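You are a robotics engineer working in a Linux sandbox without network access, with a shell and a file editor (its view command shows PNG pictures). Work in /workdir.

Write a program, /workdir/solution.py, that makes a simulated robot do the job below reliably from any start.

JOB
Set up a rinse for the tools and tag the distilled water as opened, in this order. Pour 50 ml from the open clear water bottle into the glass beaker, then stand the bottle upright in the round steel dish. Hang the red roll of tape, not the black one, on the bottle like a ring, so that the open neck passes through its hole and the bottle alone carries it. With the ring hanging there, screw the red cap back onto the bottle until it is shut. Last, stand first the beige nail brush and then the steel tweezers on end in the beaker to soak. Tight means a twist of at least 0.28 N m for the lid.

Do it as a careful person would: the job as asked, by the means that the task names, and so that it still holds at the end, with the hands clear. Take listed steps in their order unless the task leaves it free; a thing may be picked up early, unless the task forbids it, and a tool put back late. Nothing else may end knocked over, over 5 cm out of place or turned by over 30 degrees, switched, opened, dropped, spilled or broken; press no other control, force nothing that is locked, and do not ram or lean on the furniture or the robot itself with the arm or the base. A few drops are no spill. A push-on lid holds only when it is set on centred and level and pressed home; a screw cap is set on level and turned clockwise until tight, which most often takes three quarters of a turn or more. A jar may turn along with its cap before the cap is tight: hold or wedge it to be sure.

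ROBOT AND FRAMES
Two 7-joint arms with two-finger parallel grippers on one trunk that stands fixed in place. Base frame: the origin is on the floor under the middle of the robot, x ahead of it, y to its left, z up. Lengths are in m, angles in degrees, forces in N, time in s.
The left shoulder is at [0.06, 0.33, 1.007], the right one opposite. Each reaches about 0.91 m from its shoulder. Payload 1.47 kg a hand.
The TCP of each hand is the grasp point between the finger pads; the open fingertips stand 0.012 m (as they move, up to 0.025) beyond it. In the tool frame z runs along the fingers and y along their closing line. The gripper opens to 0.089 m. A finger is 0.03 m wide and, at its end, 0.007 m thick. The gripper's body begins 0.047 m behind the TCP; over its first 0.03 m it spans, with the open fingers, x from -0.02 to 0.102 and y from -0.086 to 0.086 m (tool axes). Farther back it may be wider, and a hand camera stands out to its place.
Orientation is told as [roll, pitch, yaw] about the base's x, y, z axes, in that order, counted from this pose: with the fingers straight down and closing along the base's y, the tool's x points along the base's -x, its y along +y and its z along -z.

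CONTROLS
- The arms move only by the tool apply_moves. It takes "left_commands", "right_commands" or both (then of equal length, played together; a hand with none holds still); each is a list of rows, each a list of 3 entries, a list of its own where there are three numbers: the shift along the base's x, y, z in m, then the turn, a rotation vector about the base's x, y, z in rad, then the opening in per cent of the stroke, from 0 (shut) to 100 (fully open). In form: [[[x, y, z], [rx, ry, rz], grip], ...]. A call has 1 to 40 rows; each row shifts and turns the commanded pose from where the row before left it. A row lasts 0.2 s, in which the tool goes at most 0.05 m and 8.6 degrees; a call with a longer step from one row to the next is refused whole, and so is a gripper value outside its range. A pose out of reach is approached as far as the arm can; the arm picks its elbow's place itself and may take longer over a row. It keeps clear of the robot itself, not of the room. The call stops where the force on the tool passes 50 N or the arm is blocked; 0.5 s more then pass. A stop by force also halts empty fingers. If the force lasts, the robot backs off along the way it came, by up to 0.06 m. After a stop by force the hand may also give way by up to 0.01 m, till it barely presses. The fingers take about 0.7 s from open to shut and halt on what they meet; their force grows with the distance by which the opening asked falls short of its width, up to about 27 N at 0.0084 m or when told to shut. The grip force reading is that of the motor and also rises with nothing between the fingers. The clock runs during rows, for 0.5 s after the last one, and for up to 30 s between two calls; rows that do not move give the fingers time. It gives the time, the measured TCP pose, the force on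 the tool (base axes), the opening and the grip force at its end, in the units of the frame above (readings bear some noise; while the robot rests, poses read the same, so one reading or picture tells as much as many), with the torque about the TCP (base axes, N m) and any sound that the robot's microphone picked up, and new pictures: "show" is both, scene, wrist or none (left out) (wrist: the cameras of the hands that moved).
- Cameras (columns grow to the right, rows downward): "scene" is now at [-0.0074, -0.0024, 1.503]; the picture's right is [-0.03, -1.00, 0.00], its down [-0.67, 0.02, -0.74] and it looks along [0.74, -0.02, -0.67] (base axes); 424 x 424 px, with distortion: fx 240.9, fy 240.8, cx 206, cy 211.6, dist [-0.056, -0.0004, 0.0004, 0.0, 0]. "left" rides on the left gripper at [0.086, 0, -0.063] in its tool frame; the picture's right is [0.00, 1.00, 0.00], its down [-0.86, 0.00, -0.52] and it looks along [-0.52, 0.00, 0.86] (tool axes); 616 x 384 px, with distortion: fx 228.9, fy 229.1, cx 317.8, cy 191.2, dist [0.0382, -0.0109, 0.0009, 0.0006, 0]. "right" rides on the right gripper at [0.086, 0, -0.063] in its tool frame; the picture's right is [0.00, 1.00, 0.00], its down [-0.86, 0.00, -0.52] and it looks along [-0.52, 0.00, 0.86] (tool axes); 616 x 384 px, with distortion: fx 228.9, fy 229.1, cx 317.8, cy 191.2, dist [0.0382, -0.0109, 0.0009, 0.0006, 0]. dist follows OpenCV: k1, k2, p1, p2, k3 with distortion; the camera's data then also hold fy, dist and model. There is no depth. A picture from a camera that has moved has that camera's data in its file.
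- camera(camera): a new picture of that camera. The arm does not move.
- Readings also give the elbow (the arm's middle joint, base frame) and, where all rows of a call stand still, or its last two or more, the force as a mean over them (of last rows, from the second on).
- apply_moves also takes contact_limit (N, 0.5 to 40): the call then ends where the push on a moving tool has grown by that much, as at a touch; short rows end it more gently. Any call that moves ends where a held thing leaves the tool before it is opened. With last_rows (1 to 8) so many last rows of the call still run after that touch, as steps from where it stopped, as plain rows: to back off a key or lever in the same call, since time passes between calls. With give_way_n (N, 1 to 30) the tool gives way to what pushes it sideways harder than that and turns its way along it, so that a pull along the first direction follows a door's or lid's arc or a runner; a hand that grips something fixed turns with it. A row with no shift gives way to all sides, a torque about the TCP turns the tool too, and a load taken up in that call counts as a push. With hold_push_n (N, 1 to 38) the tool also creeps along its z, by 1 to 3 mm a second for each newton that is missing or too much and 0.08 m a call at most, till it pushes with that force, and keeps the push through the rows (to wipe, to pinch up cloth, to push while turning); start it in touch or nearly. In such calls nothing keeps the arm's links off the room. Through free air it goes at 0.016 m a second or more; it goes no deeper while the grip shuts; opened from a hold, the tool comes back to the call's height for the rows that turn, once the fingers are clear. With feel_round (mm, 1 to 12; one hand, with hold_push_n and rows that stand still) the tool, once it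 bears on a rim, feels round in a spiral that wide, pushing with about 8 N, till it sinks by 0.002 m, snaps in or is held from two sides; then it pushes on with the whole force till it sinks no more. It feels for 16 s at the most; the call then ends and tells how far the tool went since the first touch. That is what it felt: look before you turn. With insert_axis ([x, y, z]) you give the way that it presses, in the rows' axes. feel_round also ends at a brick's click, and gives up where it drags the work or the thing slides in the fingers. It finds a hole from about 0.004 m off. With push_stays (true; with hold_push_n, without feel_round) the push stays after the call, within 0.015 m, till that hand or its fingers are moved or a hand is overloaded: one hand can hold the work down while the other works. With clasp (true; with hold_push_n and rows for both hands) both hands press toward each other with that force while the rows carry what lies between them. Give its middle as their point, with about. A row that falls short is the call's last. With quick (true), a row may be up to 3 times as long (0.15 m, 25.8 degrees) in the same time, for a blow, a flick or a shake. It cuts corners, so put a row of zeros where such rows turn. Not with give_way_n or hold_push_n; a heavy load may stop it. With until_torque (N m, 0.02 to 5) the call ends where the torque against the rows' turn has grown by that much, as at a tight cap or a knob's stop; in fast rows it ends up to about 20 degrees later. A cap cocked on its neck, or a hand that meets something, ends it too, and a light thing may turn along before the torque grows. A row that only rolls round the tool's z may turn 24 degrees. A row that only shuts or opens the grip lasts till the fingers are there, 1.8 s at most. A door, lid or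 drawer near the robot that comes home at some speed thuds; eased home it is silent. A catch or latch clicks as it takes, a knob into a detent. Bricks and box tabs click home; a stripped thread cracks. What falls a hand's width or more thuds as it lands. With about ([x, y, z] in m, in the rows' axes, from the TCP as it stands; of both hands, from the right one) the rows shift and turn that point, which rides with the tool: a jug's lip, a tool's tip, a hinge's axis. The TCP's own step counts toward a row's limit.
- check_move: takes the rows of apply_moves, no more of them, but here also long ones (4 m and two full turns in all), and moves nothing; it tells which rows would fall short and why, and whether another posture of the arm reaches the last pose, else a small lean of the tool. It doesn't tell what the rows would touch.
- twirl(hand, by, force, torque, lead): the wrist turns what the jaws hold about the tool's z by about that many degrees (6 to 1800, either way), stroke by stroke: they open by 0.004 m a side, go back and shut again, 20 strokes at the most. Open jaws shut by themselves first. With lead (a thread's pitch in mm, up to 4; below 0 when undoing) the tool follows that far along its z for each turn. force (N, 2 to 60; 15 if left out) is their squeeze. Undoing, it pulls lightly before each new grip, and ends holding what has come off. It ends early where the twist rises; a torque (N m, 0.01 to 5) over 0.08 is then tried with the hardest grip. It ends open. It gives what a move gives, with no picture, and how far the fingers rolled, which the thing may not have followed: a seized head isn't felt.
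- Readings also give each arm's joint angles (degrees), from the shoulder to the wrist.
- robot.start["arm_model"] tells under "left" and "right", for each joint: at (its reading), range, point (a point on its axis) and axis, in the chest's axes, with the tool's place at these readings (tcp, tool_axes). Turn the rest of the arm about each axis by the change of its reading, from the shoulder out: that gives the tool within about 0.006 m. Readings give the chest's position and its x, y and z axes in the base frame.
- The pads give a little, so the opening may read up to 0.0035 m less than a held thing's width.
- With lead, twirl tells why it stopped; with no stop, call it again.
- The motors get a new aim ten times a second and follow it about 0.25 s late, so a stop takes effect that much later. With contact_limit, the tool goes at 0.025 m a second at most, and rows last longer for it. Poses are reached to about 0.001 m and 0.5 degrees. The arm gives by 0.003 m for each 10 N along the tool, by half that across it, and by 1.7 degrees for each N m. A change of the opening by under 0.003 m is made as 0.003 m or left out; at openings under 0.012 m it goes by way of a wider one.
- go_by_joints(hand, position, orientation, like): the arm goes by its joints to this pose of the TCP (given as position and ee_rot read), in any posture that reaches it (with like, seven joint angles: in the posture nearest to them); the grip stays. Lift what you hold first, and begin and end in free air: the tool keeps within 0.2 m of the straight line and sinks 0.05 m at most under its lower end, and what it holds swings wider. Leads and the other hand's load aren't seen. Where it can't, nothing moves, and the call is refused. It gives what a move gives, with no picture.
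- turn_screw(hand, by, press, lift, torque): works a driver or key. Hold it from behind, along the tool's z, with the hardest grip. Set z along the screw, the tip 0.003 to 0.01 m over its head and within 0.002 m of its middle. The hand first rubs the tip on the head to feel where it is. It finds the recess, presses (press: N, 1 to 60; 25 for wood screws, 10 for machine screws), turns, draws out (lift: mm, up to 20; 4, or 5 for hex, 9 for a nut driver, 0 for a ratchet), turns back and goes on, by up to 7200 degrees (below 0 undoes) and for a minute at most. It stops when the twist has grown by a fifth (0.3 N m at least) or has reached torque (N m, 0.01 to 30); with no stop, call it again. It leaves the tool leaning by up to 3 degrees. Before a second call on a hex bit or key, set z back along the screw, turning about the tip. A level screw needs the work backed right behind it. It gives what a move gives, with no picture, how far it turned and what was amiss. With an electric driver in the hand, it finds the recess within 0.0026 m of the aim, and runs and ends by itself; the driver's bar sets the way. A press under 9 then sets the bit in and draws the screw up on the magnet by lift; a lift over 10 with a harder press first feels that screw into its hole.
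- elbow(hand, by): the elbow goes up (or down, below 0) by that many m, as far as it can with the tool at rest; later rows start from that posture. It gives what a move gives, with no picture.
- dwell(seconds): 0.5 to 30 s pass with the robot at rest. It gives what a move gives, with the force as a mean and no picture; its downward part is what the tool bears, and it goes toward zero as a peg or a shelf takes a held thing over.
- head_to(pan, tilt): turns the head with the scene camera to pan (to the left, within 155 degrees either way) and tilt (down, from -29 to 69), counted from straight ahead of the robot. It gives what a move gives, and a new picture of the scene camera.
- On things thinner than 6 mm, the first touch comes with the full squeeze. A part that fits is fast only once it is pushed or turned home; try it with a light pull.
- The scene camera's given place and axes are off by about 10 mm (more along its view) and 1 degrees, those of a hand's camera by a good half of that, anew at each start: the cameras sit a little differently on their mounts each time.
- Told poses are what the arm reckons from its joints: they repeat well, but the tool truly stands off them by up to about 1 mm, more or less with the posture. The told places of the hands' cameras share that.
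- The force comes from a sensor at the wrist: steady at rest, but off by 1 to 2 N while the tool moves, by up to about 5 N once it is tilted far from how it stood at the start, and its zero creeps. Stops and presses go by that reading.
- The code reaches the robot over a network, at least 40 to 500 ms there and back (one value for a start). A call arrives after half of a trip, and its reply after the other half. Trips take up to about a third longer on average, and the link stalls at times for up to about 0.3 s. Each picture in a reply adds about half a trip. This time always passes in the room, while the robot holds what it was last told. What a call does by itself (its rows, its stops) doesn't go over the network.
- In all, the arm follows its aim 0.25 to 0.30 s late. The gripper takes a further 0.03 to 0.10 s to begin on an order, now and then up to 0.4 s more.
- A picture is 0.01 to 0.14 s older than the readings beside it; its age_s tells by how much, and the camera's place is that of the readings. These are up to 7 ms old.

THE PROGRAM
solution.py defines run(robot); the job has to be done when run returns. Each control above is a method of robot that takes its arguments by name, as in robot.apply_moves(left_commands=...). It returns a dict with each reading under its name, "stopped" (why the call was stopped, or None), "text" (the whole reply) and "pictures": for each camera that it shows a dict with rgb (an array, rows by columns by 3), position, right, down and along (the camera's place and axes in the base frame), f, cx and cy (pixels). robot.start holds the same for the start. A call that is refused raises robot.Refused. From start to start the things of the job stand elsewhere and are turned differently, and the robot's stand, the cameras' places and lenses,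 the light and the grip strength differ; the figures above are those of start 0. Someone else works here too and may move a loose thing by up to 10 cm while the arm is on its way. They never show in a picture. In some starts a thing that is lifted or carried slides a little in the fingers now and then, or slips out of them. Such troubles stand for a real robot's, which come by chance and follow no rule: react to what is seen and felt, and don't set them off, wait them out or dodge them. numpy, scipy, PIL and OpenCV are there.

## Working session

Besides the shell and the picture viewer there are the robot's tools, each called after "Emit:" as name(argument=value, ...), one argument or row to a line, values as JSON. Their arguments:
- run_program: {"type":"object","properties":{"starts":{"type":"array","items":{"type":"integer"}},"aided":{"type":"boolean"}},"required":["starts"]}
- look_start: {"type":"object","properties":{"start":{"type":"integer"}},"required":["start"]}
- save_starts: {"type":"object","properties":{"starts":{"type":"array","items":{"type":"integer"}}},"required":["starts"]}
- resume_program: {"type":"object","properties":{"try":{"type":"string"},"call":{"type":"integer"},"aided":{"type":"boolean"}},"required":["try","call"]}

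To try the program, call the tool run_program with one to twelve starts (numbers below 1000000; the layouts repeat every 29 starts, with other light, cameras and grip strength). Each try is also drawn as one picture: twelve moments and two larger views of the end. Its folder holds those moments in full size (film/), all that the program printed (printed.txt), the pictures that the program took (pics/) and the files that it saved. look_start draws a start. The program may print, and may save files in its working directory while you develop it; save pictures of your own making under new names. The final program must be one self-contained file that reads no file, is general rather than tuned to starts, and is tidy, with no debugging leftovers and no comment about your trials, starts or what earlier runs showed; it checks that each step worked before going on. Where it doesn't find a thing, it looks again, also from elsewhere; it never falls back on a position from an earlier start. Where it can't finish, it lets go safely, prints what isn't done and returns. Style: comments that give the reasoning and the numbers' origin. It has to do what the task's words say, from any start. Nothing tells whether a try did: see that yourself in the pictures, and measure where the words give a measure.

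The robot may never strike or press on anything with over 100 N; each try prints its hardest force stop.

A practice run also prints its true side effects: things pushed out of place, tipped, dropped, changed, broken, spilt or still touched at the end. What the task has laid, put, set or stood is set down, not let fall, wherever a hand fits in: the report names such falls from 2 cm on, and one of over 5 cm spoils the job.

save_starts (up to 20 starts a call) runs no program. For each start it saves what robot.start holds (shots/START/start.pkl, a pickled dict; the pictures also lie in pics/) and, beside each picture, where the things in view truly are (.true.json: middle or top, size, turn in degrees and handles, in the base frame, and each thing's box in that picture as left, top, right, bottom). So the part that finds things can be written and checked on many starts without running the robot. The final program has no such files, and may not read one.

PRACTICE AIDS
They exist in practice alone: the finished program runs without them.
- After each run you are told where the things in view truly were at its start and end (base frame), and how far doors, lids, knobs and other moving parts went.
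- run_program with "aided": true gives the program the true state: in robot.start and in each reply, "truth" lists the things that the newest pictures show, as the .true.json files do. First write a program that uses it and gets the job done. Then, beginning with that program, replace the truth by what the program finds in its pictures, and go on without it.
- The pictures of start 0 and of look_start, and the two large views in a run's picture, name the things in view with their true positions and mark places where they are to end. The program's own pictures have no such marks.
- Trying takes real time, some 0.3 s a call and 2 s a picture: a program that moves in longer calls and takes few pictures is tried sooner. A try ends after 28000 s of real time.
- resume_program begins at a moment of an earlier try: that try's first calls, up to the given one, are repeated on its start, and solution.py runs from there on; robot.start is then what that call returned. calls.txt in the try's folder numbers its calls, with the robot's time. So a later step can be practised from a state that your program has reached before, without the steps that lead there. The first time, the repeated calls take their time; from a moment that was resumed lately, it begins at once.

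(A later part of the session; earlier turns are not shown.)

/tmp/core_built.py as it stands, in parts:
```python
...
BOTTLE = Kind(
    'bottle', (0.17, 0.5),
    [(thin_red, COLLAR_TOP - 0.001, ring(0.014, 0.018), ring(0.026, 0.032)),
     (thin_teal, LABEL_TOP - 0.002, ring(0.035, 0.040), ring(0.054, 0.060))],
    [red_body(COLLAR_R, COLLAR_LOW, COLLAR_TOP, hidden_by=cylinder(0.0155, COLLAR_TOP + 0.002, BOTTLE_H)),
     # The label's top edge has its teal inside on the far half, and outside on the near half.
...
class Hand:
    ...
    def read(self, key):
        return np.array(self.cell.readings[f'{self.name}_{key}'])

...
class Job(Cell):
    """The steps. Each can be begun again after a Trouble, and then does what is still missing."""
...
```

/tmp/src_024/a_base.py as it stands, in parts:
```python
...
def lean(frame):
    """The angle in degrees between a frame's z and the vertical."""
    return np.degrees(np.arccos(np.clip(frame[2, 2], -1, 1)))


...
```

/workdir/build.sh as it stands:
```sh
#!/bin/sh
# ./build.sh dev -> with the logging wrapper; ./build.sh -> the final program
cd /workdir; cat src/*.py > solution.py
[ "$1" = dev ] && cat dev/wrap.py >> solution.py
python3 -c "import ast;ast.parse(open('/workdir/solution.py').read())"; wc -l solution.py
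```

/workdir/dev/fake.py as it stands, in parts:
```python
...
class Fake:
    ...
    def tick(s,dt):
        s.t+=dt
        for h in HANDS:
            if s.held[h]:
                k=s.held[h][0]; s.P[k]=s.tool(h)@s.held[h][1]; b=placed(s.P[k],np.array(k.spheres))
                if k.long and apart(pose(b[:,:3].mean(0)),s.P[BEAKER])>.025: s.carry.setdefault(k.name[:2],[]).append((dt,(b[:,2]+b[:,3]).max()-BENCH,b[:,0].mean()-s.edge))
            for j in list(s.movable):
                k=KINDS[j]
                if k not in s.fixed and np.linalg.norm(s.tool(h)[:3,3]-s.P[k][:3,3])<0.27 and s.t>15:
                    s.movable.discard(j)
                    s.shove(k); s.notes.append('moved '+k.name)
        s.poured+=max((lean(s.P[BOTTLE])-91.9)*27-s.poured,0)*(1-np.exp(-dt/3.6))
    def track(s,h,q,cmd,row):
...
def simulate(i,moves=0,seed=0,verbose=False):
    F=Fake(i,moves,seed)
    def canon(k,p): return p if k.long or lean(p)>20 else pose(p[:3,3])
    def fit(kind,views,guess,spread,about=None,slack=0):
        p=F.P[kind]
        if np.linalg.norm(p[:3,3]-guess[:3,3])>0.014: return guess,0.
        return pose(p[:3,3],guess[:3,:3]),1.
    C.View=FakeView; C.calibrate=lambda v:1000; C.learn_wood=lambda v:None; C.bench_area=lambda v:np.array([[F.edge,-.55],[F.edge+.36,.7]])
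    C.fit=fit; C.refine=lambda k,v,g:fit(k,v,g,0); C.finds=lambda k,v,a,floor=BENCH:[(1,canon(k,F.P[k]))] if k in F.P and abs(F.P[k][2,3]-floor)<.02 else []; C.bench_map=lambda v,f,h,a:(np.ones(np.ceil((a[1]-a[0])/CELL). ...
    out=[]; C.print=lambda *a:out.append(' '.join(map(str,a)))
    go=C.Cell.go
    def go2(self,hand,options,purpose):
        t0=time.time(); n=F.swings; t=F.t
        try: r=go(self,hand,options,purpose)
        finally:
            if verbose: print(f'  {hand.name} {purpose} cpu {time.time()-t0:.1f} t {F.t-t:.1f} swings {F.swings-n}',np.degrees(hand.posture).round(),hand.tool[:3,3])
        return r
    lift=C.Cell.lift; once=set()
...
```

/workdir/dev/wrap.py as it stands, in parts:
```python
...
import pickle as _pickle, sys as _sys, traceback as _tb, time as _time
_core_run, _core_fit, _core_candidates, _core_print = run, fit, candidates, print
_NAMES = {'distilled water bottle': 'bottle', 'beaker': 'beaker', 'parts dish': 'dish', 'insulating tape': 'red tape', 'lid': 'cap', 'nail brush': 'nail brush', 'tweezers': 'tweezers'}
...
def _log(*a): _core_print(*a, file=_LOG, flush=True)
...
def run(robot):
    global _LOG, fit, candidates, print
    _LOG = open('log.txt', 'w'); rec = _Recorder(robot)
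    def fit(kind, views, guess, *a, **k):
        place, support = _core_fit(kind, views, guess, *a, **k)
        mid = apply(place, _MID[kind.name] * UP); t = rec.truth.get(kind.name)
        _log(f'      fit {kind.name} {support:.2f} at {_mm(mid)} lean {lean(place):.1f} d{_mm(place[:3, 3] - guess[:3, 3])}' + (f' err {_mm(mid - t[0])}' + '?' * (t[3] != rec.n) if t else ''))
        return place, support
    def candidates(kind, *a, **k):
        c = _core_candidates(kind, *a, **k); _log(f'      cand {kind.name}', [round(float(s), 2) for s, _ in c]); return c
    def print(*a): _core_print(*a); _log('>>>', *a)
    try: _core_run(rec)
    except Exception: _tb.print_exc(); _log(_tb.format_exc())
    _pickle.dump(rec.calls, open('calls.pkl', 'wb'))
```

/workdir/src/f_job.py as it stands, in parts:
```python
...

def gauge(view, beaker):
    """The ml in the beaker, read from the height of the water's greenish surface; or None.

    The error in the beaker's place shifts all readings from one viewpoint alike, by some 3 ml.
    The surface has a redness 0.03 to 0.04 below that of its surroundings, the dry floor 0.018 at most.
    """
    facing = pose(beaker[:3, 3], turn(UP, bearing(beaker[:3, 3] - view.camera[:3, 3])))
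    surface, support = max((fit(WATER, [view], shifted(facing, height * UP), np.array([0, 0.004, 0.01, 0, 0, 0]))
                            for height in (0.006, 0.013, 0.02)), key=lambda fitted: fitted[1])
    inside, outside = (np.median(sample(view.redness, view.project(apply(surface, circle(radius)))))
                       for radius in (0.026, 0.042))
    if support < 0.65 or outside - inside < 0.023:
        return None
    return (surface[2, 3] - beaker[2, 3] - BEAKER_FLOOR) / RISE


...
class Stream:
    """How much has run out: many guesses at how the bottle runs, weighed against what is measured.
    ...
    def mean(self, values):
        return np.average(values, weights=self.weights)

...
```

```bash
cd /workdir && cat src/e_hand.py
```

```text
# ----------------------------------------------------------------------------------- the hands

LEVER = 0.155                # from the wrist's sensor to the TCP


def rows_through(poses, opening, step=0.04, degrees=7.5):
    """Rows for straight moves through the poses. Each move begins and ends at half speed."""
    rows = []
    for a, b in zip(poses, poses[1:]):
        shift, spin = difference(a, b)
        count = int(np.ceil(max(np.linalg.norm(shift) / step,
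                                np.degrees(np.linalg.norm(spin)) / degrees, 1e-6)))
        shares = np.r_[0.5, np.ones(count - 1), 0.5] / count if count > 1 else [1.0]
        rows += [[(share * shift).tolist(), (share * spin).tolist(), opening / STROKE * 100]
                 for share in shares]
    return rows


class Hand:
    """One arm with its gripper and its camera, and what it holds."""

    def __init__(self, cell, name):
        self.cell, self.name = cell, name
        self.arm, self.eye = Arm(cell.readings, name), Eye()
        self.opening = STROKE    # as last asked for
        self.holds = None        # the kind of thing that it carries
        self.grasp = None        # that thing's pose in tool axes
        self.way_out = []        # the poses that lead back from close work into free air

    def read(self, key):
        return np.array(self.cell.readings[f'{self.name}_{key}'])

    @property
    def tool(self):
        return pose(self.read('position'), from_angles(self.read('ee_rot')))

    @property
    def width(self):
        return float(self.read('gripper_width'))

    @property
    def posture(self):
        return np.radians(self.read('joint angles'))

    @property
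    def thing(self):
        return self.tool @ self.grasp

    @property
    def load(self):
        return placed(self.grasp, np.array(self.holds.spheres)) if self.holds else NO_SPHERES

    @property
    def spheres(self):
        """All of the arm, without its load."""
        return np.vstack([placed(self.tool, np.vstack([PALM, finger_spheres(self.width)])),
                          self.arm.links(self.posture)])

    def carrying(self, place):
        """The tool's pose that puts the held thing in this place."""
        return place @ inverse(self.grasp)

    def leg(self, tool, near=()):
        return Leg(tool, self.width if self.holds else self.opening, self.load, near)

    def upright(self, axis, azimuth):
        """Axes for the held thing: upright, and turned to give a tool axis this bearing."""
        return turn(UP, azimuth - bearing(inverse(self.grasp)[:3, axis]))

    def command(self, control, **arguments):
        """Call a control that moves the arm, and see that the load is still there afterwards."""
        reply = self.cell.call(control, **arguments)
        grip = GRIPS.get(self.holds)
        if grip and self.width < max(0.4 * grip.width, grip.width - 2 * grip.tolerance):
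            self.cell.slipped(self)
        return reply

    def play(self, rows, **options):
        """Play rows, 40 to a call. Returns why they were stopped, or None."""
        for first in range(0, len(rows), 40):
            reply = self.command('apply_moves', **{f'{self.name}_commands': rows[first:first + 40]},
                                 **options)
            if reply['stopped']:
                return reply['stopped']
        return None

    def move(self, *poses, opening=None, **pace):
        """Move in straight lines through free air."""
        if opening is not None:
            self.opening = opening
        poses = poses or [self.tool]
        stopped = self.play(rows_through([self.tool, *poses], self.opening, **pace))
        shift, spin = difference(self.tool, poses[-1])
        if stopped or np.linalg.norm(shift) > 0.008 or np.linalg.norm(spin) > 0.06:
            raise Trouble(f'the {self.name} hand did not get there: {stopped or "out of reach"}')

    def touch(self, target, force=2, step=0.002):
        """Move toward a pose until something pushes back. Returns how far short that was."""
        way = unit(difference(self.tool, target)[0])
        self.play(rows_through([self.tool, target], self.opening, step), contact_limit=force)
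        return difference(self.tool, target)[0] @ way

    def can_reach(self, poses):
        rows = rows_through([self.tool, *poses], self.opening, step=9, degrees=360)
        try:
            reply = self.cell.call('check_move', **{f'{self.name}_commands': rows})
        except Refusal:
            return False
        return f'{self.name} hand would fall short' not in reply

    def seize(self, kind):
        """Shut the fingers, and make sure by their width that they have the thing."""
        self.move(opening=0)
        if abs(self.width - GRIPS[kind].width) > GRIPS[kind].tolerance:
            found = self.width
            self.move(opening=GRIPS[kind].opening)
            raise Trouble(f'the fingers shut to {found * 1000:.0f} mm, not on the {kind.name}')

    def release(self, opening):
        self.holds = None
        self.move(opening=opening)

    def back_out(self):
        poses, self.way_out = self.way_out, []
        if poses:
            self.move(*poses, step=0.025, degrees=5)

    def view(self, reply):
        return View(reply['pictures'][self.name], self.eye, self.tool, self.width)

    def look(self):
        """Take a picture, and see in it how the load now lies in the fingers."""
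        view = self.view(self.cell.call('camera', camera=self.name))
        if self.holds and self.holds.outlines:
            # Between two flat pads a thing can only slide, and turn about their closing line. A
            # turn can look much like a slide, and of the bottle too little shows to fit it anew
            # each time: so the simpler guess wins unless another fits clearly better.
            guise = self.cell.guise(self.holds)
            fits = [(fit(looks, [view], self.thing, np.array([slide, slide / 5, slide, 0, pitch, 0]),
                         self.tool @ pose(0.012 * UP), slack=0.008), bonus)
                    for looks in (BRUSH_ON_SIDE if guise in BRUSH_ON_SIDE else [guise])
                    for slide, pitch, bonus in ((0, 0, 0.35 * (self.holds is BOTTLE)),
                                                (0.005, 0, 0.2), (0.005, 0.1, 0))]
            (place, support), _ = max(fits, key=lambda f: f[0][1] + f[1])
            if support > 0.4:
                self.grasp = inverse(self.tool) @ place
        return view

    def weight(self):
        """The load of a level tool in N, good to some 0.05 N.

        It is taken from the torque about the wrist's sensor, as the force's zero jumps three times
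        as much whenever the arm moves.
        """
        weights = []
        for _ in range(4):
            self.command('dwell', seconds=0.5)
            along = self.tool[:3, 2]
            torque = self.read('torque') + np.cross(LEVER * along, self.read('ft_force'))
            weights.append(torque @ np.cross(UP, along) / LEVER)
        return np.mean(weights)


@dataclass
class Grip:
    """How a kind of thing is taken."""
    opening: float           # of the fingers on their way to it
    width: float             # what they read once shut on it: its size less the pads' give
    tolerance: float
    stages: tuple            # where the hand stops to look: (back along the tool, up)
    lift: float = 0.055      # enough to clear the clutter


GRIPS = {BOTTLE: Grip(STROKE, 0.0704, 0.005, ((0.11, 0.13), (0.09, 0.04), (0.06, 0)), 0.12),
         TAPE: Grip(STROKE, 0.061, 0.004, ((0.13, 0), (0.035, 0))),
         CAP: Grip(0.06, 0.0346, 0.003, ((0.13, 0), (0.035, 0))),
         NAIL_BRUSH: Grip(0.06, 0.036, 0.003, ((0.09, 0.06), (0.04, 0.01))),
         STEEL_TWEEZERS: Grip(0.03, 0.0045, 0.003, ((0.07, 0.05), (0.02, 0.01)))}
GRASP_H = 0.14               # on the bottle, high enough for the camera to see its collar


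def side_grasps(height, best):
    return [(abs(azimuth - best) / 100, pose(height * UP, axes_from(heading(azimuth), UP)))
            for azimuth in range(-30, 91, 10)]


def top_grasps(kind, clearance):
    height = tip_reach(GRIPS[kind].width) + clearance
    return [(0, pose(height * UP, from_angles([0, 0, yaw]))) for yaw in range(0, 360, 15)]


def end_grasp(kind, length, end, tilt, camera, depth, clearance):
    """A grasp on one end of a lying tool, tilted so that the hand stays out of the beaker.

    The fingertips reach `depth` along the tool. With camera = 1 the camera faces its free end.
    """
    inward, (cos, sin, _) = -end * X, heading(tilt)
    axes = axes_from(cos * inward - sin * UP, camera * (sin * inward + cos * UP))
    corners = np.array([[x, 0, tip_reach(GRIPS[kind].width)] for x in (-0.015, 0.015)]) @ axes.T
    return pose((depth - length / 2 - (corners @ inward).max()) * inward
                + (clearance - corners[:, 2].min()) * UP, axes)


def rough_grasps(kind):
    """Grasps from all sides, good enough to carry a thing a short way."""
    if kind is BOTTLE:
        return side_grasps(GRASP_H, 30)
    if kind.long:
        frames = [pose(x * X, turn(X, roll)) for x in (-0.03, 0, 0.025) for roll in (0, -20, 20)]
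    else:
        frames = [pose(axes=turn(UP, yaw)) for yaw in range(0, 180, 20)]
    clearances, grasps = (0.001,) if kind is STEEL_TWEEZERS else (0.002, TWEEZERS[2] + 0.004), []
    for frame, tilt, camera, clearance in product(frames, range(50, 131, 20), (1, -1), clearances):
        tool = frame @ end_grasp(kind, 0, 1, tilt, camera, 0.012, 0)
        tips = placed(tool, finger_spheres(GRIPS[kind].opening))
        grasps.append((lean(frame) / 20 + abs(tilt - 90) / 100 + 30 * clearance,
                       shifted(tool, max(clearance - 0.002 - (tips[:, 2] - tips[:, 3]).min(), clearance) * UP)))
    return grasps


# ------------------------------------------------------------------- the robot at its workbench

# Four views for each hand (TCP; roll, pitch, yaw). They overlap, and they differ in all three
# angles, which the calibration needs; the fingertips stay 6 cm over the bottle.
SURVEY = {'left': [([0.54, 0.42, 1.07], [0, 0, 50]), ([0.56, 0.34, 1.10], [-18, 25, 30]),
                   ([0.58, 0.20, 1.08], [22, 0, 15]), ([0.52, 0.14, 1.10], [0, 0, 0])],
          'right': [([0.52, -0.08, 1.10], [0, 0, 5]), ([0.58, -0.16, 1.08], [-22, 0, -10]),
                    ([0.55, -0.34, 1.07], [0, 0, -45]), ([0.56, -0.30, 1.10], [18, 25, -25])]}


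class Cell:
    """Both hands, and where the things were last seen."""

    def __init__(self, robot):
        self.robot, self.readings = robot, dict(robot.start)
        self.hands = self.left, self.right = [Hand(self, name) for name in HANDS]
        self.places = {}         # of the things that stand on their own
        self.lost = {}           # where a missing thing was last
        self.guises = {}         # how those look that were found again
        self.delivered = set()   # the things that have been let go of where they belong
        self.area, self.overview = REACH, []

    def call(self, control, **arguments):
        try:
            reply = getattr(self.robot, control)(**arguments)
        except self.robot.Refused as refusal:
            raise Refusal(f'{control} was refused: {refusal}') from refusal
        self.readings.update(reply)
        return reply

    def other(self, hand):
        return self.right if hand is self.left else self.left

    def guise(self, kind):
        return self.guises.get(kind, kind)

    def lose(self, kind, place):
        self.places.pop(kind, None)
        self.lost[kind] = place[:3, 3]

    def slipped(self, hand):
        """Note where a hand's load has gone, and end the step."""
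        kind, place, hand.holds = hand.holds, hand.thing, None
        if kind is BOTTLE and lean(place) < 15:
            # It has slid straight down. Fingers that have caught its neck lower it to the bench.
            self.places[kind] = pose([*place[:2, 3], BENCH])
            if hand.width > MOUTH_R:
                hand.touch(at_height(hand.tool, BENCH + SHOULDER_H), step=0.004)
            hand.way_out = [backed(hand.tool, 0.1, 0.03)]
        else:
            self.lose(kind, place)
        raise Trouble(f'the {kind.name} slipped out of the fingers')

    # Moving

    def planner(self, hand):
        columns = {kind: np.array([[*apply(place, x * X)[:2], radius, place[2, 3] + height]
                                   for x, radius, height in kind.columns])
                   for kind, place in self.places.items()}
        other = self.other(hand)
        return Planner(hand.arm, np.vstack([other.spheres, placed(other.tool, other.load)]),
                       columns, self.area[0], NO_SPHERES if hand.holds is BOTTLE else hand.load)

    def go(self, hand, options, purpose):
        """Move to the first pose of the best option that can be carried through; return it."""
        hand.back_out()
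        planner = self.planner(hand)
        rated = planner.shortlist(options)
        for swings in range(1 if hand.holds is BOTTLE else 5):
            ways = sorted(planner.by_rows(hand.tool, hand.posture, rated), key=lambda way: way.cost)
            way = next((way for way in ways[:12]
                        if hand.can_reach(way.via + [leg.tool for leg in way.option.legs])), None)
            # An open bottle is never swung, and nothing else is while the rows do well enough.
            if hand.holds is not BOTTLE and (not way or way.cost > rated[0][0] + 1.3 + 2 * swings):
                better = sorted((other for other in planner.by_joints(hand.tool, hand.posture, rated)
                                 if not way or other.cost < way.cost), key=lambda way: way.cost)
                if any(self.swing(hand, planner, other.posture) for other in better[:12]):
                    continue
            if way:
                entry, pace = way.option.legs[0], dict(step=0.03, degrees=6) if hand.holds else {}
                hand.move(*way.via, entry.tool, opening=0 if hand.holds else entry.width, **pace)
                return way.option
        raise NoWay(f'the {hand.name} hand has no free way {purpose}')

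    def swing(self, hand, planner, posture):
        """Change the arm's posture, up in free air. Returns whether there was a route to try."""
        leg = hand.leg(planner.gate(hand.tool))
        poses, gap = planner.path(hand.tool, [leg])
        (cost,), (start,) = planner.follow([poses], hand.posture[None], planner.link_gap(hand.posture))
        rises = np.isfinite(cost + tightness(gap, planner.hand_gap(poses[:1], leg)[0]))
        route = planner.joint_route(start if rises else hand.posture, posture, leg)
        if route is None:
            return False
        if rises and len(poses) > 2:
            hand.move(leg.tool)
        for q in route:
            tool = hand.arm.forward(q[None])[0][0]
            try:
                reply = hand.command('go_by_joints', hand=hand.name, position=tool[:3, 3].tolist(),
                                     orientation=to_angles(tool[:3, :3]).tolist(),
                                     like=np.degrees(q).tolist())
            except Refusal:
                break
            if reply['stopped']:
                raise Trouble(f'the {hand.name} arm was stopped: {reply["stopped"]}')
        return True

    def park(self, hand):
        """Take a hand up and out to its own side, where it is in nobody's way."""
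        side = 1 if hand is self.left else -1
        if hand.tool[1, 3] * side > 0.4 and hand.tool[2, 3] > 1.05 and not hand.way_out:
            return
        options = [Option([hand.leg(pose([x, side * y, z], axes))])
                   for x, y, z in ((0.46, 0.48, 1.12), (0.56, 0.44, 1.1))
                   for axes in [turn(UP, side * a) @ hand.tool[:3, :3] for a in (-30, 0, 30, 60)]
                   + [from_angles([0, 0, side * a]) for a in (0, 50) if hand.holds is not BOTTLE]]
        self.go(hand, options, 'to its side')

    # Seeing

    def survey(self):
        """Look the bench over, calibrate the cameras on it, and find what can be found."""
        views = [hand.view(self.readings) for hand in self.hands]
        for stop in range(4):
            rows = [rows_through([hand.tool, pose(position, from_angles(angles))], STROKE)
                    for hand in self.hands for position, angles in [SURVEY[hand.name][stop]]]
            length = max(map(len, rows)) + 2                   # two still rows, for sharp pictures
            left, right = (r + [[[0, 0, 0], [0, 0, 0], 100]] * (length - len(r)) for r in rows)
            reply = self.call('apply_moves', left_commands=left, right_commands=right, show='wrist')
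            views += [hand.view(reply) for hand in self.hands]
        if calibrate(views) < 200:
            raise Trouble('the pictures share too few points to calibrate the cameras')
        learn_wood(views)
        self.overview = views[2:]
        self.area = bench_area(self.overview)
        for kind in KINDS:
            place = find(kind, [self.clear_view(view, kind) for view in self.overview], self.area)
            if place is not None:
                self.places[kind] = place

    def clear_view(self, view, kind=None):
        """The view without the loads, the other arm and, if another kind is sought, the bottle.

        Its red collar could pass for the cap, and its water's edge for the beaker's rim.
        """
        bodies = [placed(hand.tool, hand.load) for hand in self.hands if hand.holds]
        if view not in self.overview:
            bodies += [sphere[None] for hand in self.hands if hand.eye is not view.eye
                       for sphere in hand.spheres]
        if kind not in (None, BOTTLE) and BOTTLE in self.places:
            bodies.append(placed(self.places[BOTTLE], np.array([[0, 0, 0.04, BOTTLE_R], [0, 0, 0.215, 0.036]])))
        return view.without(bodies)

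    def watch(self, hand, point, distances=(0.28, 0.36, 0.45, 0.55), steep=1.0):
        """Bring a hand's camera to face a point, and look. `steep` favours views from above."""
        planner, options = self.planner(hand), []
        for yaw, pitch, distance in product(range(0, 360, 30), (-14, 5, 25), distances):
            axes = from_angles([0, pitch, yaw])          # the camera then looks 45 to 84 degrees down
            along = axes @ [-0.52, 0, 0.86]
            eye = point - distance * along
            options.append(Option([Leg(pose(eye - axes @ [0.086, 0, -0.063], axes), STROKE)],
                                  4 * distance + steep * (1 + along[2]) + planner.blindness(eye, point)))
        self.go(hand, options, 'to look')
        return hand.look()

    def where(self, kind):
        """A thing's place. If it is not known, look for it from one place after another."""
        if kind in self.places:
            return self.places[kind]
        (front, right), (_, left) = self.area
        spots = [np.array([front + 0.15, y, BENCH]) for y in np.linspace(right + 0.12, left - 0.12, 6)]
        if kind in self.lost:
            last = np.r_[self.lost[kind][:2], BENCH]
            spots = [last] + sorted(spots, key=lambda spot: np.linalg.norm(spot - last))
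        views, found = [], []
        for spot in spots:
            free = [hand for hand in self.hands if not hand.holds]
            hand = min(free, key=lambda hand: np.linalg.norm(hand.arm.points[0] - spot))
            try:
                self.park(self.other(hand))
                # Until the bottle is found, the hand has to stay above wherever it may be.
                high = BOTTLE not in self.places and self.right.holds is not BOTTLE
                view = self.watch(hand, spot, (0.5, 0.6) if high else (0.34, 0.42, 0.5, 0.6),
                                  4 * kind.steep)
            except Trouble:
                continue
            views.append(self.clear_view(view, kind))
            floor = BENCH + DISH_FLOOR * (kind is BOTTLE and kind in self.delivered)
            found += [(merit / np.prod(guise.least), place, guise) for guise in GUISES.get(kind, [kind])
                      for merit, place in finds(guise, views[-2:], self.area, floor)]
            if any(clearness > 1.7 for clearness, _, _ in found):      # a doubtful one may be bettered
                break
        if not found:
            raise Trouble(f'found no {kind.name} anywhere')
        _, self.places[kind], self.guises[kind] = max(found, key=lambda f: f[0])
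        return self.places[kind]

    def confirm(self, kind, view, trust=1.0):
        """Bring a thing's place up to date; if it is far off, the plan that led here is void.

        `trust` is the view's share in the new place. A slanting view may be 5 mm off, and a glimpse
        of a short piece of the outline can tell only that the thing is still there.
        """
        before, guise = self.places[kind], self.guise(kind)
        place = track(guise, [self.clear_view(view, kind)], before)
        if place is None:
            self.lose(kind, before)
            raise Trouble(f'lost sight of the {kind.name}')
        if kind is NAIL_BRUSH and not guise.lopsided and place[:3, 0] @ before[:3, 0] < 0:
            place = place @ pose(axes=turn(UP, 180))                       # its ends look alike
        if apart(place, before) > MOVED or (kind.long and place[:3, 0] @ before[:3, 0] < 0.98):
            self.places[kind] = place
            raise Trouble(f'the {kind.name} had been moved')
        self.places[kind] = shifted(place, (1 - trust) * difference(place, before)[0])
        return self.places[kind]

    def glance(self, view):
        """Notice if a tall thing near the hand has been moved, before the hand can hit it.

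        The view was not chosen to show it, so only a clear sighting counts.
        """
        for kind in (BOTTLE, BEAKER, DISH):
            if kind in self.places and apart(self.places[kind], view.tool) < 0.35:
                before = self.places[kind]
                place = track(kind, [self.clear_view(view, kind)], before, doubt=2)
                if place is not None and apart(place, before) > MOVED:
                    self.places[kind] = place
                    raise Trouble(f'the {kind.name} had been moved')

    def verify(self, kind, hand, place, seen, failure, from_here=True):
        """Look at a thing that has been let go of: from where the hand is, then from above."""
        if from_here and seen(hand.look()):
            return
        for distances in ((0.2, 0.26), (0.32, 0.4)):
            if seen(self.watch(hand, place[:3, 3], distances, 10 * kind.steep)):
                return
        self.delivered.discard(kind)
        self.lose(kind, place)
        raise Trouble(failure)

    # Taking things

    def reach_for(self, hand, kind, *how):
        """Close in on a thing. If it is hemmed in, first set it down somewhere with more room."""
        try:
            self.close_in(hand, kind, *how)
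        except NoWay:
            self.close_in(hand, kind, rough_grasps(kind))
            self.lift(hand, kind)
            self.put_down(hand)
            self.close_in(hand, kind, *how)

    def close_in(self, hand, kind, grasps, then=lambda tool: []):
        """Put the open fingers round a thing, looking on the way.

        `grasps` are (cost, the tool's pose in the thing's axes); `then` gives legs that have to be
        possible afterwards.
        """
        place, grip = self.where(kind), GRIPS[kind]
        self.park(self.other(hand))
        corner = place[:2, 3] - 0.1
        wood = bench_map(self.overview, bare, BENCH, np.array([corner, corner + 0.2]))[0]
        options = []
        for cost, grasp in grasps:
            tool = place @ grasp
            tips = placed(tool, finger_spheres(grip.opening))
            tips = tips[tips[:, 2] < BENCH + CLUTTER]
            if len(tips):                         # the fingertips should come down on bare wood
                cost += 0.5 * (1 - sample(wood, (tips[:, :2] - corner) / CELL).mean())
            legs = [Leg(backed(tool, *stage), grip.opening, near=(kind,))
                    for stage in (*grip.stages, (0, 0))]
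            legs[0].near = ()
            options.append(Option(legs + then(tool), cost, grasp))
        grasp = self.go(hand, options, f'to the {kind.name}').note
        hand.way_out = [hand.tool]
        for stage in (*grip.stages[1:], None):
            view = hand.look()
            tool = self.confirm(kind, view) @ grasp
            self.glance(view)
            if stage:
                hand.move(backed(tool, *stage), step=0.03)
        if hand.touch(tool, force=4, step=0.005) > 0.004:
            raise Trouble(f'the fingers met something on their way to the {kind.name}')

    def lift(self, hand, kind):
        """Take the thing that lies between the fingers, and raise it."""
        hand.seize(kind)
        hand.holds, hand.grasp = kind, inverse(hand.tool) @ self.places.pop(kind)
        hand.way_out = [shifted(hand.tool, GRIPS[kind].lift * UP)]
        hand.back_out()
        hand.look()

    def take(self, hand, kind, grasps):
        if hand.holds is not kind:
            self.reach_for(hand, kind, grasps)
            self.lift(hand, kind)

    def free_spots(self, hand):
        """The best places for a hand's load: bare wood, away from the other things, and near."""
        wood = cv2.blur(bench_map(self.overview, bare, BENCH, self.area)[0], (5, 5)) > 0.5
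        room = cv2.distanceTransform(np.pad(wood, 1).astype(np.uint8), cv2.DIST_L2, 5) * CELL
        spots = []
        for row, column in 15 * np.argwhere(room[::15, ::15] > 0.6 * hand.holds.radius):
            spot = pose([*(self.area[0] + CELL * np.array([column, row])), BENCH])
            # The hand that takes it up again needs room too; it comes from a little to the right.
            wrist = shifted(spot, -0.15 * heading(bearing(spot[:3, 3] - hand.arm.points[0]) + 25))
            gap = min((apart(point, place) - kind.radius for kind, place in self.places.items()
                       for point in ([spot, wrist] if kind in (BOTTLE, BEAKER) else [spot])), default=1)
            cramped = max(hand.holds.radius + 0.02 - room[row, column], 0)
            far = max(apart(spot, pose(hand.arm.points[0])) - 0.55, 0)
            spots.append((50 * cramped + 10 * (max(0.2 - gap, 0) + far) + 2 * apart(spot, hand.tool), spot))
        return sorted(spots, key=lambda spot: spot[0])[:12]

    def put_down(self, hand):
        """Set the load down on the bench; a long thing so that its closed end faces the arm."""
        kind, grip, options = hand.holds, GRIPS[hand.holds], []
        with suppress(NoWay):
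            self.park(self.other(hand))
        for cost, spot in self.free_spots(hand):
            outward = bearing(spot[:3, 3] - hand.arm.points[0])
            for yaw in ((-25, 0, 25, 180) if kind.long else range(0, 360, 30)):
                tool = hand.carrying(spot @ pose(axes=turn(UP, outward + yaw)))
                legs = [hand.leg(shifted(tool, grip.lift * UP)), hand.leg(tool, (kind,)),
                        Leg(backed(tool, *grip.stages[0]), grip.opening, near=(kind,))]
                options.append(Option(legs, cost + 2 * (kind is STEEL_TWEEZERS and yaw == 180), tool))
        tool = self.go(hand, options, f'to put the {kind.name} down').note
        hand.way_out = [hand.tool]
        hand.move(shifted(tool, 0.04 * UP), step=0.025)
        if hand.touch(shifted(tool, -0.008 * UP), step=0.004) > 0.022:
            raise Trouble(f'the {kind.name} met something on its way down')
        self.places[kind] = at_height(hand.thing, BENCH)
        hand.way_out = [backed(hand.tool, *grip.stages[0])]
        hand.release(grip.opening)
        hand.back_out()
```

```bash
cd /workdir/dev && python3 - <<'E'
s=open('fake.py').read()
s=s.replace("s.poured+=max((lean(s.P[BOTTLE])-91.9)*27-s.poured,0)*(1-np.exp(-dt/3.6))","s.poured+=max((lean(s.P[BOTTLE])-91.9)*30-s.poured,0)*(1-np.exp(-dt/5.6))")
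s=s.replace("    out=[]; C.print=","    C.gauge=lambda view,beaker: None if F.poured<3 else F.poured+F.rng.normal()*.7\n    out=[]; C.print=")
open('fake.py','w').write(s)
s=open('wrap.py').read()
s=s.replace("_core_run, _core_fit, _core_candidates, _core_print = run, fit, candidates, print","_core_run, _core_fit, _core_candidates, _core_print, _core_gauge, _core_let_run, _core_weighed = run, fit, candidates, print, gauge, Job.let_run, Stream.weighed")
s=s.replace("global _LOG, fit, candidates, print","global _LOG, fit, candidates, print, gauge")
s=s.replace("    def print(*a):","""    def gauge(view, beaker):
        r = _core_gauge(view, beaker); _log('   ~~ gauge', r if r is None else round(r, 1)); return r
    def let_run(s, azimuth, rest, more):
        a = s.stream.amount; _core_let_run(s, azimuth, rest, more); _log(f'   ~~ run {a:.1f} + {more:.1f} -> {s.stream.amount:.1f} onset {s.stream.mean(s.stream.onset):.2f} err {s.stream.gauge_error}')
    def weighed(s, loss):
        a = s.amount; _core_weighed(s, loss); _log(f'   ~~ weighed {loss:.1f}: {a:.1f} -> {s.amount:.1f}')
    Job.let_run, Stream.weighed = let_run, weighed
    def print(*a):""")
open('wrap.py','w').write(s)
E
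cat core.py | head -30; cat ../src/a_base.py; time W=170 sh all.sh
```

```text
import glob,os,sys,pickle,time,json
_src=''.join(open(f).read() for f in sorted(glob.glob('/workdir/src/*.py')))
open('/tmp/core_built.py','w').write(_src)
sys.path.insert(0,'/tmp')
from core_built import *
import core_built as C
np.set_printoptions(precision=2,suppress=True,linewidth=180)
def tr(rep):
    t=rep['truth']
    return t['things'] if isinstance(t,dict) else t
def mkviews(L,eyes=None):
    eyes=eyes or {h:Eye() for h in HANDS}
    return [View(r['pictures'][h],eyes[h],pose(r[h+'_position'],from_angles(r[h+'_ee_rot'])),r[h+'_gripper_width']) for r in L for h in HANDS],eyes
def survey_views(f):
    L=pickle.load(open(f,'rb')); V,eyes=mkviews(L); cal=pickle.load(open('/workdir/dev/cal2.pkl','rb'))
    key=[k for k in cal if k.split('/')[-2]==f.split('/')[-2]][0]
    for h in HANDS: eyes[h].mount,eyes[h].wood=cal[key][h]
    return L,V
NAMES={BOTTLE:'distilled water bottle',BEAKER:'beaker',DISH:'parts dish',TAPE:'insulating tape',CAP:'lid',NAIL_BRUSH:'nail brush',STEEL_TWEEZERS:'tweezers'}
def overlay(v,kind,p,size=260,pad=1.5,label=''):
    B=np.vstack([apply(p,o.body) for o in kind.outlines])
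    uv=np.clip(v.project(B[apply(inverse(v.camera),B)[:,2]>0.015]),0,v.size)
    if not len(uv) or np.ptp(uv,axis=0).max()<3: return np.zeros((size,size,3),np.uint8)
    c=(uv.min(0)+uv.max(0))/2; r=np.ptp(uv,axis=0).max()/2*pad; s=size/(2*r)
    M=np.array([[s,0,size/2-s*c[0]],[0,s,size/2-s*c[1]]]); im=cv2.warpAffine(v.rgb,M,(size,size),flags=cv2.INTER_CUBIC)
    for o in kind.outlines:
        for q in np.clip(silhouette(v,apply(p,o.body))[1],-999,1999): cv2.circle(im,tuple(((q@M[:,:2].T+M[:,2])*16).astype(int)),12,(0,255,0),-1,cv2.LINE_AA,4)
    cv2.putText(im,label,(2,12),0,0.4,(255,255,0)); return im
def sheet(ims,cols,path='/workdir/v/a.png'):
    ims=list(ims)
"""Pour 50 ml, stand the bottle in the dish, ring it with tape, cap it, and soak two tools.

The right hand pours, holds the bottle and moves the tools; the left hand brings the tape and
the cap. Everything is found with the two hand cameras, which are first calibrated against the
bench and the fingers. Lengths are in m, forces in N, and a pose is a 4 x 4 matrix.
"""
import copy
import warnings
from contextlib import suppress
from dataclasses import dataclass, replace
from functools import cached_property
from itertools import product

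import cv2
import numpy as np
from scipy.sparse import coo_matrix
from scipy.sparse.csgraph import connected_components
from scipy.spatial.transform import Rotation

# Sizes of the bench and of the things on it, as measured. Heights count from a thing's foot.
BENCH = 0.75
BOTTLE_R, BOTTLE_H, SHOULDER_H, NECK_H = 0.038, 0.243, 0.16, 0.218
MOUTH_R = 0.014
COLLAR_R, COLLAR_LOW, COLLAR_TOP = 0.0162, 0.218, 0.222    # the red band under the thread
LABEL_R, LABEL_TOP = 0.0377, 0.14                           # its top stripe is teal
BEAKER_R, BEAKER_H, BEAKER_WALL, BEAKER_FLOOR = 0.0355, 0.095, 0.002, 0.004
DISH_R, DISH_H, DISH_FLOOR, DISH_FLOOR_R = 0.0755, 0.042, 0.014, 0.058
TAPE_R, TAPE_CORE_R, TAPE_HOLE_R, TAPE_H = 0.031, 0.0203, 0.0175, 0.019
CAP_R, CAP_H = 0.0175, 0.022
BRUSH = np.array([0.095, 0.036, 0.034])
TWEEZERS = np.array([0.120, 0.011, 0.009])

X, Y, UP = np.eye(3)
HANDS = ('left', 'right')
STROKE = 0.089
FINGERS_DOWN = np.diag([-1.0, 1.0, -1.0])                   # where roll, pitch and yaw are zero


class Trouble(Exception):
    """A step did not work; the message says how."""


class NoWay(Trouble):
    """No move was found that keeps clear of everything, so nothing has been touched."""


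class Refusal(Trouble):
    """The robot refused a call, so nothing has moved."""


# ------------------------------------------------------------------------------------ geometry

def unit(v):
    v = np.asarray(v, float)
    return v / np.linalg.norm(v, axis=-1, keepdims=True)


def heading(degrees):
    return np.array([np.cos(np.radians(degrees)), np.sin(np.radians(degrees)), 0.0])


def bearing(v):
    return np.degrees(np.arctan2(v[1], v[0]))


def pose(position=(0, 0, 0), axes=np.eye(3)):
    result = np.eye(4)
    result[:3, :3], result[:3, 3] = axes, position
    return result


def turn(axis, degrees):
    return Rotation.from_rotvec(np.radians(degrees) * np.asarray(axis, float)).as_matrix()


def nudge(six):
    """The pose made of a shift and a rotation vector."""
    return pose(six[:3], Rotation.from_rotvec(six[3:6]).as_matrix())


def axes_from(z, x):
    """Axes with this z, and with their x as near to the given one as can be."""
    z = unit(z)
    x = unit(x - z * (x @ z))
    return np.column_stack([x, np.cross(z, x), z])


def from_angles(angles):
    return Rotation.from_euler('xyz', angles, degrees=True).as_matrix() @ FINGERS_DOWN


def to_angles(axes):
    with warnings.catch_warnings():
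        warnings.simplefilter('ignore')      # a level tool is in gimbal lock, which does no harm
        return Rotation.from_matrix(axes @ FINGERS_DOWN).as_euler('xyz', degrees=True)


def shifted(frame, shift):
    return pose(frame[:3, 3] + shift, frame[:3, :3])


def backed(tool, distance, up=0.0):
    return shifted(tool, up * UP - distance * tool[:3, 2])


def at_height(frame, z):
    return shifted(frame, (z - frame[2, 3]) * UP)


def apply(frame, points):
    return points @ frame[:3, :3].T + frame[:3, 3]


def inverse(frame):
    return np.linalg.inv(frame)


def difference(a, b):
    """The shift and the rotation vector, in base axes, that lead from pose a to pose b."""
    return b[:3, 3] - a[:3, 3], Rotation.from_matrix(b[:3, :3] @ a[:3, :3].T).as_rotvec()


def apart(a, b):
    """The level distance between two poses."""
    return np.linalg.norm(a[:2, 3] - b[:2, 3])


def lean(frame):
    """The angle in degrees between a frame's z and the vertical."""
    return np.degrees(np.arccos(np.clip(frame[2, 2], -1, 1)))


def circle(radius, z=0.0, count=36):
    a = np.linspace(0, 2 * np.pi, count, endpoint=False)
    return np.c_[radius * np.cos(a), radius * np.sin(a), np.full(count, z)]


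def tip_reach(width):
    """How far the fingertips stand beyond the TCP; they swing on an arc (felt on the bench)."""
    return np.interp(width, [0.008, 0.0326, 0.062, STROKE], [0.025, 0.0244, 0.0205, 0.012])

0 cpu 9 t 333 calls 138 swings 0 ml 49 na: t11 risk 3.4 tw: t9 risk 2.6 [] ['done']
1 cpu 11 t 340 calls 138 swings 0 ml 47 na: t9 risk 3.1 tw: t19 risk 7.5 ['laid tweezers'] ['done']
2 cpu 10 t 334 calls 138 swings 0 ml 49 na: t10 risk 2.3 tw: t10 risk 2.5 [] ['done']
3 cpu 9 t 320 calls 129 swings 0 ml 47 na: t9 risk 2.9 tw: t9 risk 0.8 [] ['done']
4 cpu 9 t 341 calls 145 swings 4 ml 50 na: t9 risk 0.9 tw: t12 risk 4.1 [] ['done']
5 cpu 8 t 335 calls 140 swings 1 ml 47 na: t8 risk 2.0 tw: t8 risk 4.5 [] ['done']
6 cpu 7 t 359 calls 149 swings 0 ml 50 na: t11 risk 1.4 tw: t11 risk 1.0 [] ['done']
7 cpu 9 t 319 calls 128 swings 0 ml 49 na: t11 risk 2.9 tw: t12 risk 7.3 [] ['done']
8 cpu 8 t 317 calls 129 swings 0 ml 49 na: t10 risk 2.1 tw: t9 risk 1.6 [] ['done']
9 cpu 6 t 335 calls 138 swings 0 ml 47 na: t10 risk 2.0 tw: t10 risk 2.6 [] ['done']
10 cpu 6 t 332 calls 138 swings 0 ml 49 na: t9 risk 0.5 tw: t8 risk 0.8 [] ['done']
11 cpu 6 t 314 calls 129 swings 0 ml 47 na: t8 risk 2.3 tw: t8 risk 3.9 [] ['done']
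12 cpu 8 t 319 calls 129 swings 0 ml 48 na: t8 risk 4.5 tw: t11 risk 0.4 [] ['done']
13 cpu 6 t 331 calls 139 swings 0 ml 48 na: t9 risk 0.9 tw: t9 risk 1.7 [] ['done']
14 cpu 5 t 327 calls 138 swings 0 ml 50 na: t10 risk 3.1 tw: t9 risk 3.9 [] ['done']
15 cpu 9 t 338 calls 140 swings 1 ml 48 na: t10 risk 4.3 tw: t9 risk 3.2 [] ['done']
16 cpu 8 t 337 calls 138 swings 0 ml 49 na: t11 risk 1.7 tw: t10 risk 2.4 [] ['done']
17 cpu 7 t 336 calls 141 swings 1 ml 47 na: t9 risk 2.7 tw: t8 risk 0.8 [] ['done']
18 cpu 6 t 334 calls 139 swings 0 ml 49 na: t9 risk 0.1 tw: t9 risk 0.9 [] ['done']
19 cpu 9 t 320 calls 132 swings 2 ml 48 na: t8 risk 2.5 tw: t9 risk 1.8 [] ['done']
20 cpu 9 t 322 calls 131 swings 1 ml 47 na: t8 risk 2.8 tw: t12 risk 6.5 [] ['done']
21 cpu 6 t 327 calls 132 swings 2 ml 47 na: t10 risk 1.3 tw: t12 risk 1.1 [] ['done']
22 cpu 8 t 341 calls 140 swings 1 ml 49 na: t11 risk 1.7 tw: t11 risk 5.9 [] ['done']
23 cpu 9 t 315 calls 130 swings 1 ml 47 na: t8 risk 2.0 tw: t9 risk 2.9 [] ['done']
24 cpu 9 t 319 calls 132 swings 2 ml 48 na: t10 risk 1.5 tw: t9 risk 2.4 [] ['done']
25 cpu 14 t 361 calls 151 swings 8 ml 50 na: t9 risk 2.3 tw: t15 risk 11.7 ['laid bottle'] ['done']
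26 cpu 10 t 338 calls 139 swings 0 ml 48 na: t14 risk 3.4 tw: t9 risk 2.3 [] ['done']
27 cpu 8 t 354 calls 148 swings 0 ml 50 na: t8 risk 3.9 tw: t9 risk 1.5 [] ['done']
28 cpu 10 t 331 calls 137 swings 5 ml 49 na: t8 risk 3.7 tw: t15 risk 10.8 [] ['done']
real	2m3.831s
user	3m56.042s
sys	0m1.581s
```

```bash
cd /workdir && ./build.sh dev
```

```text
2320 solution.py
```

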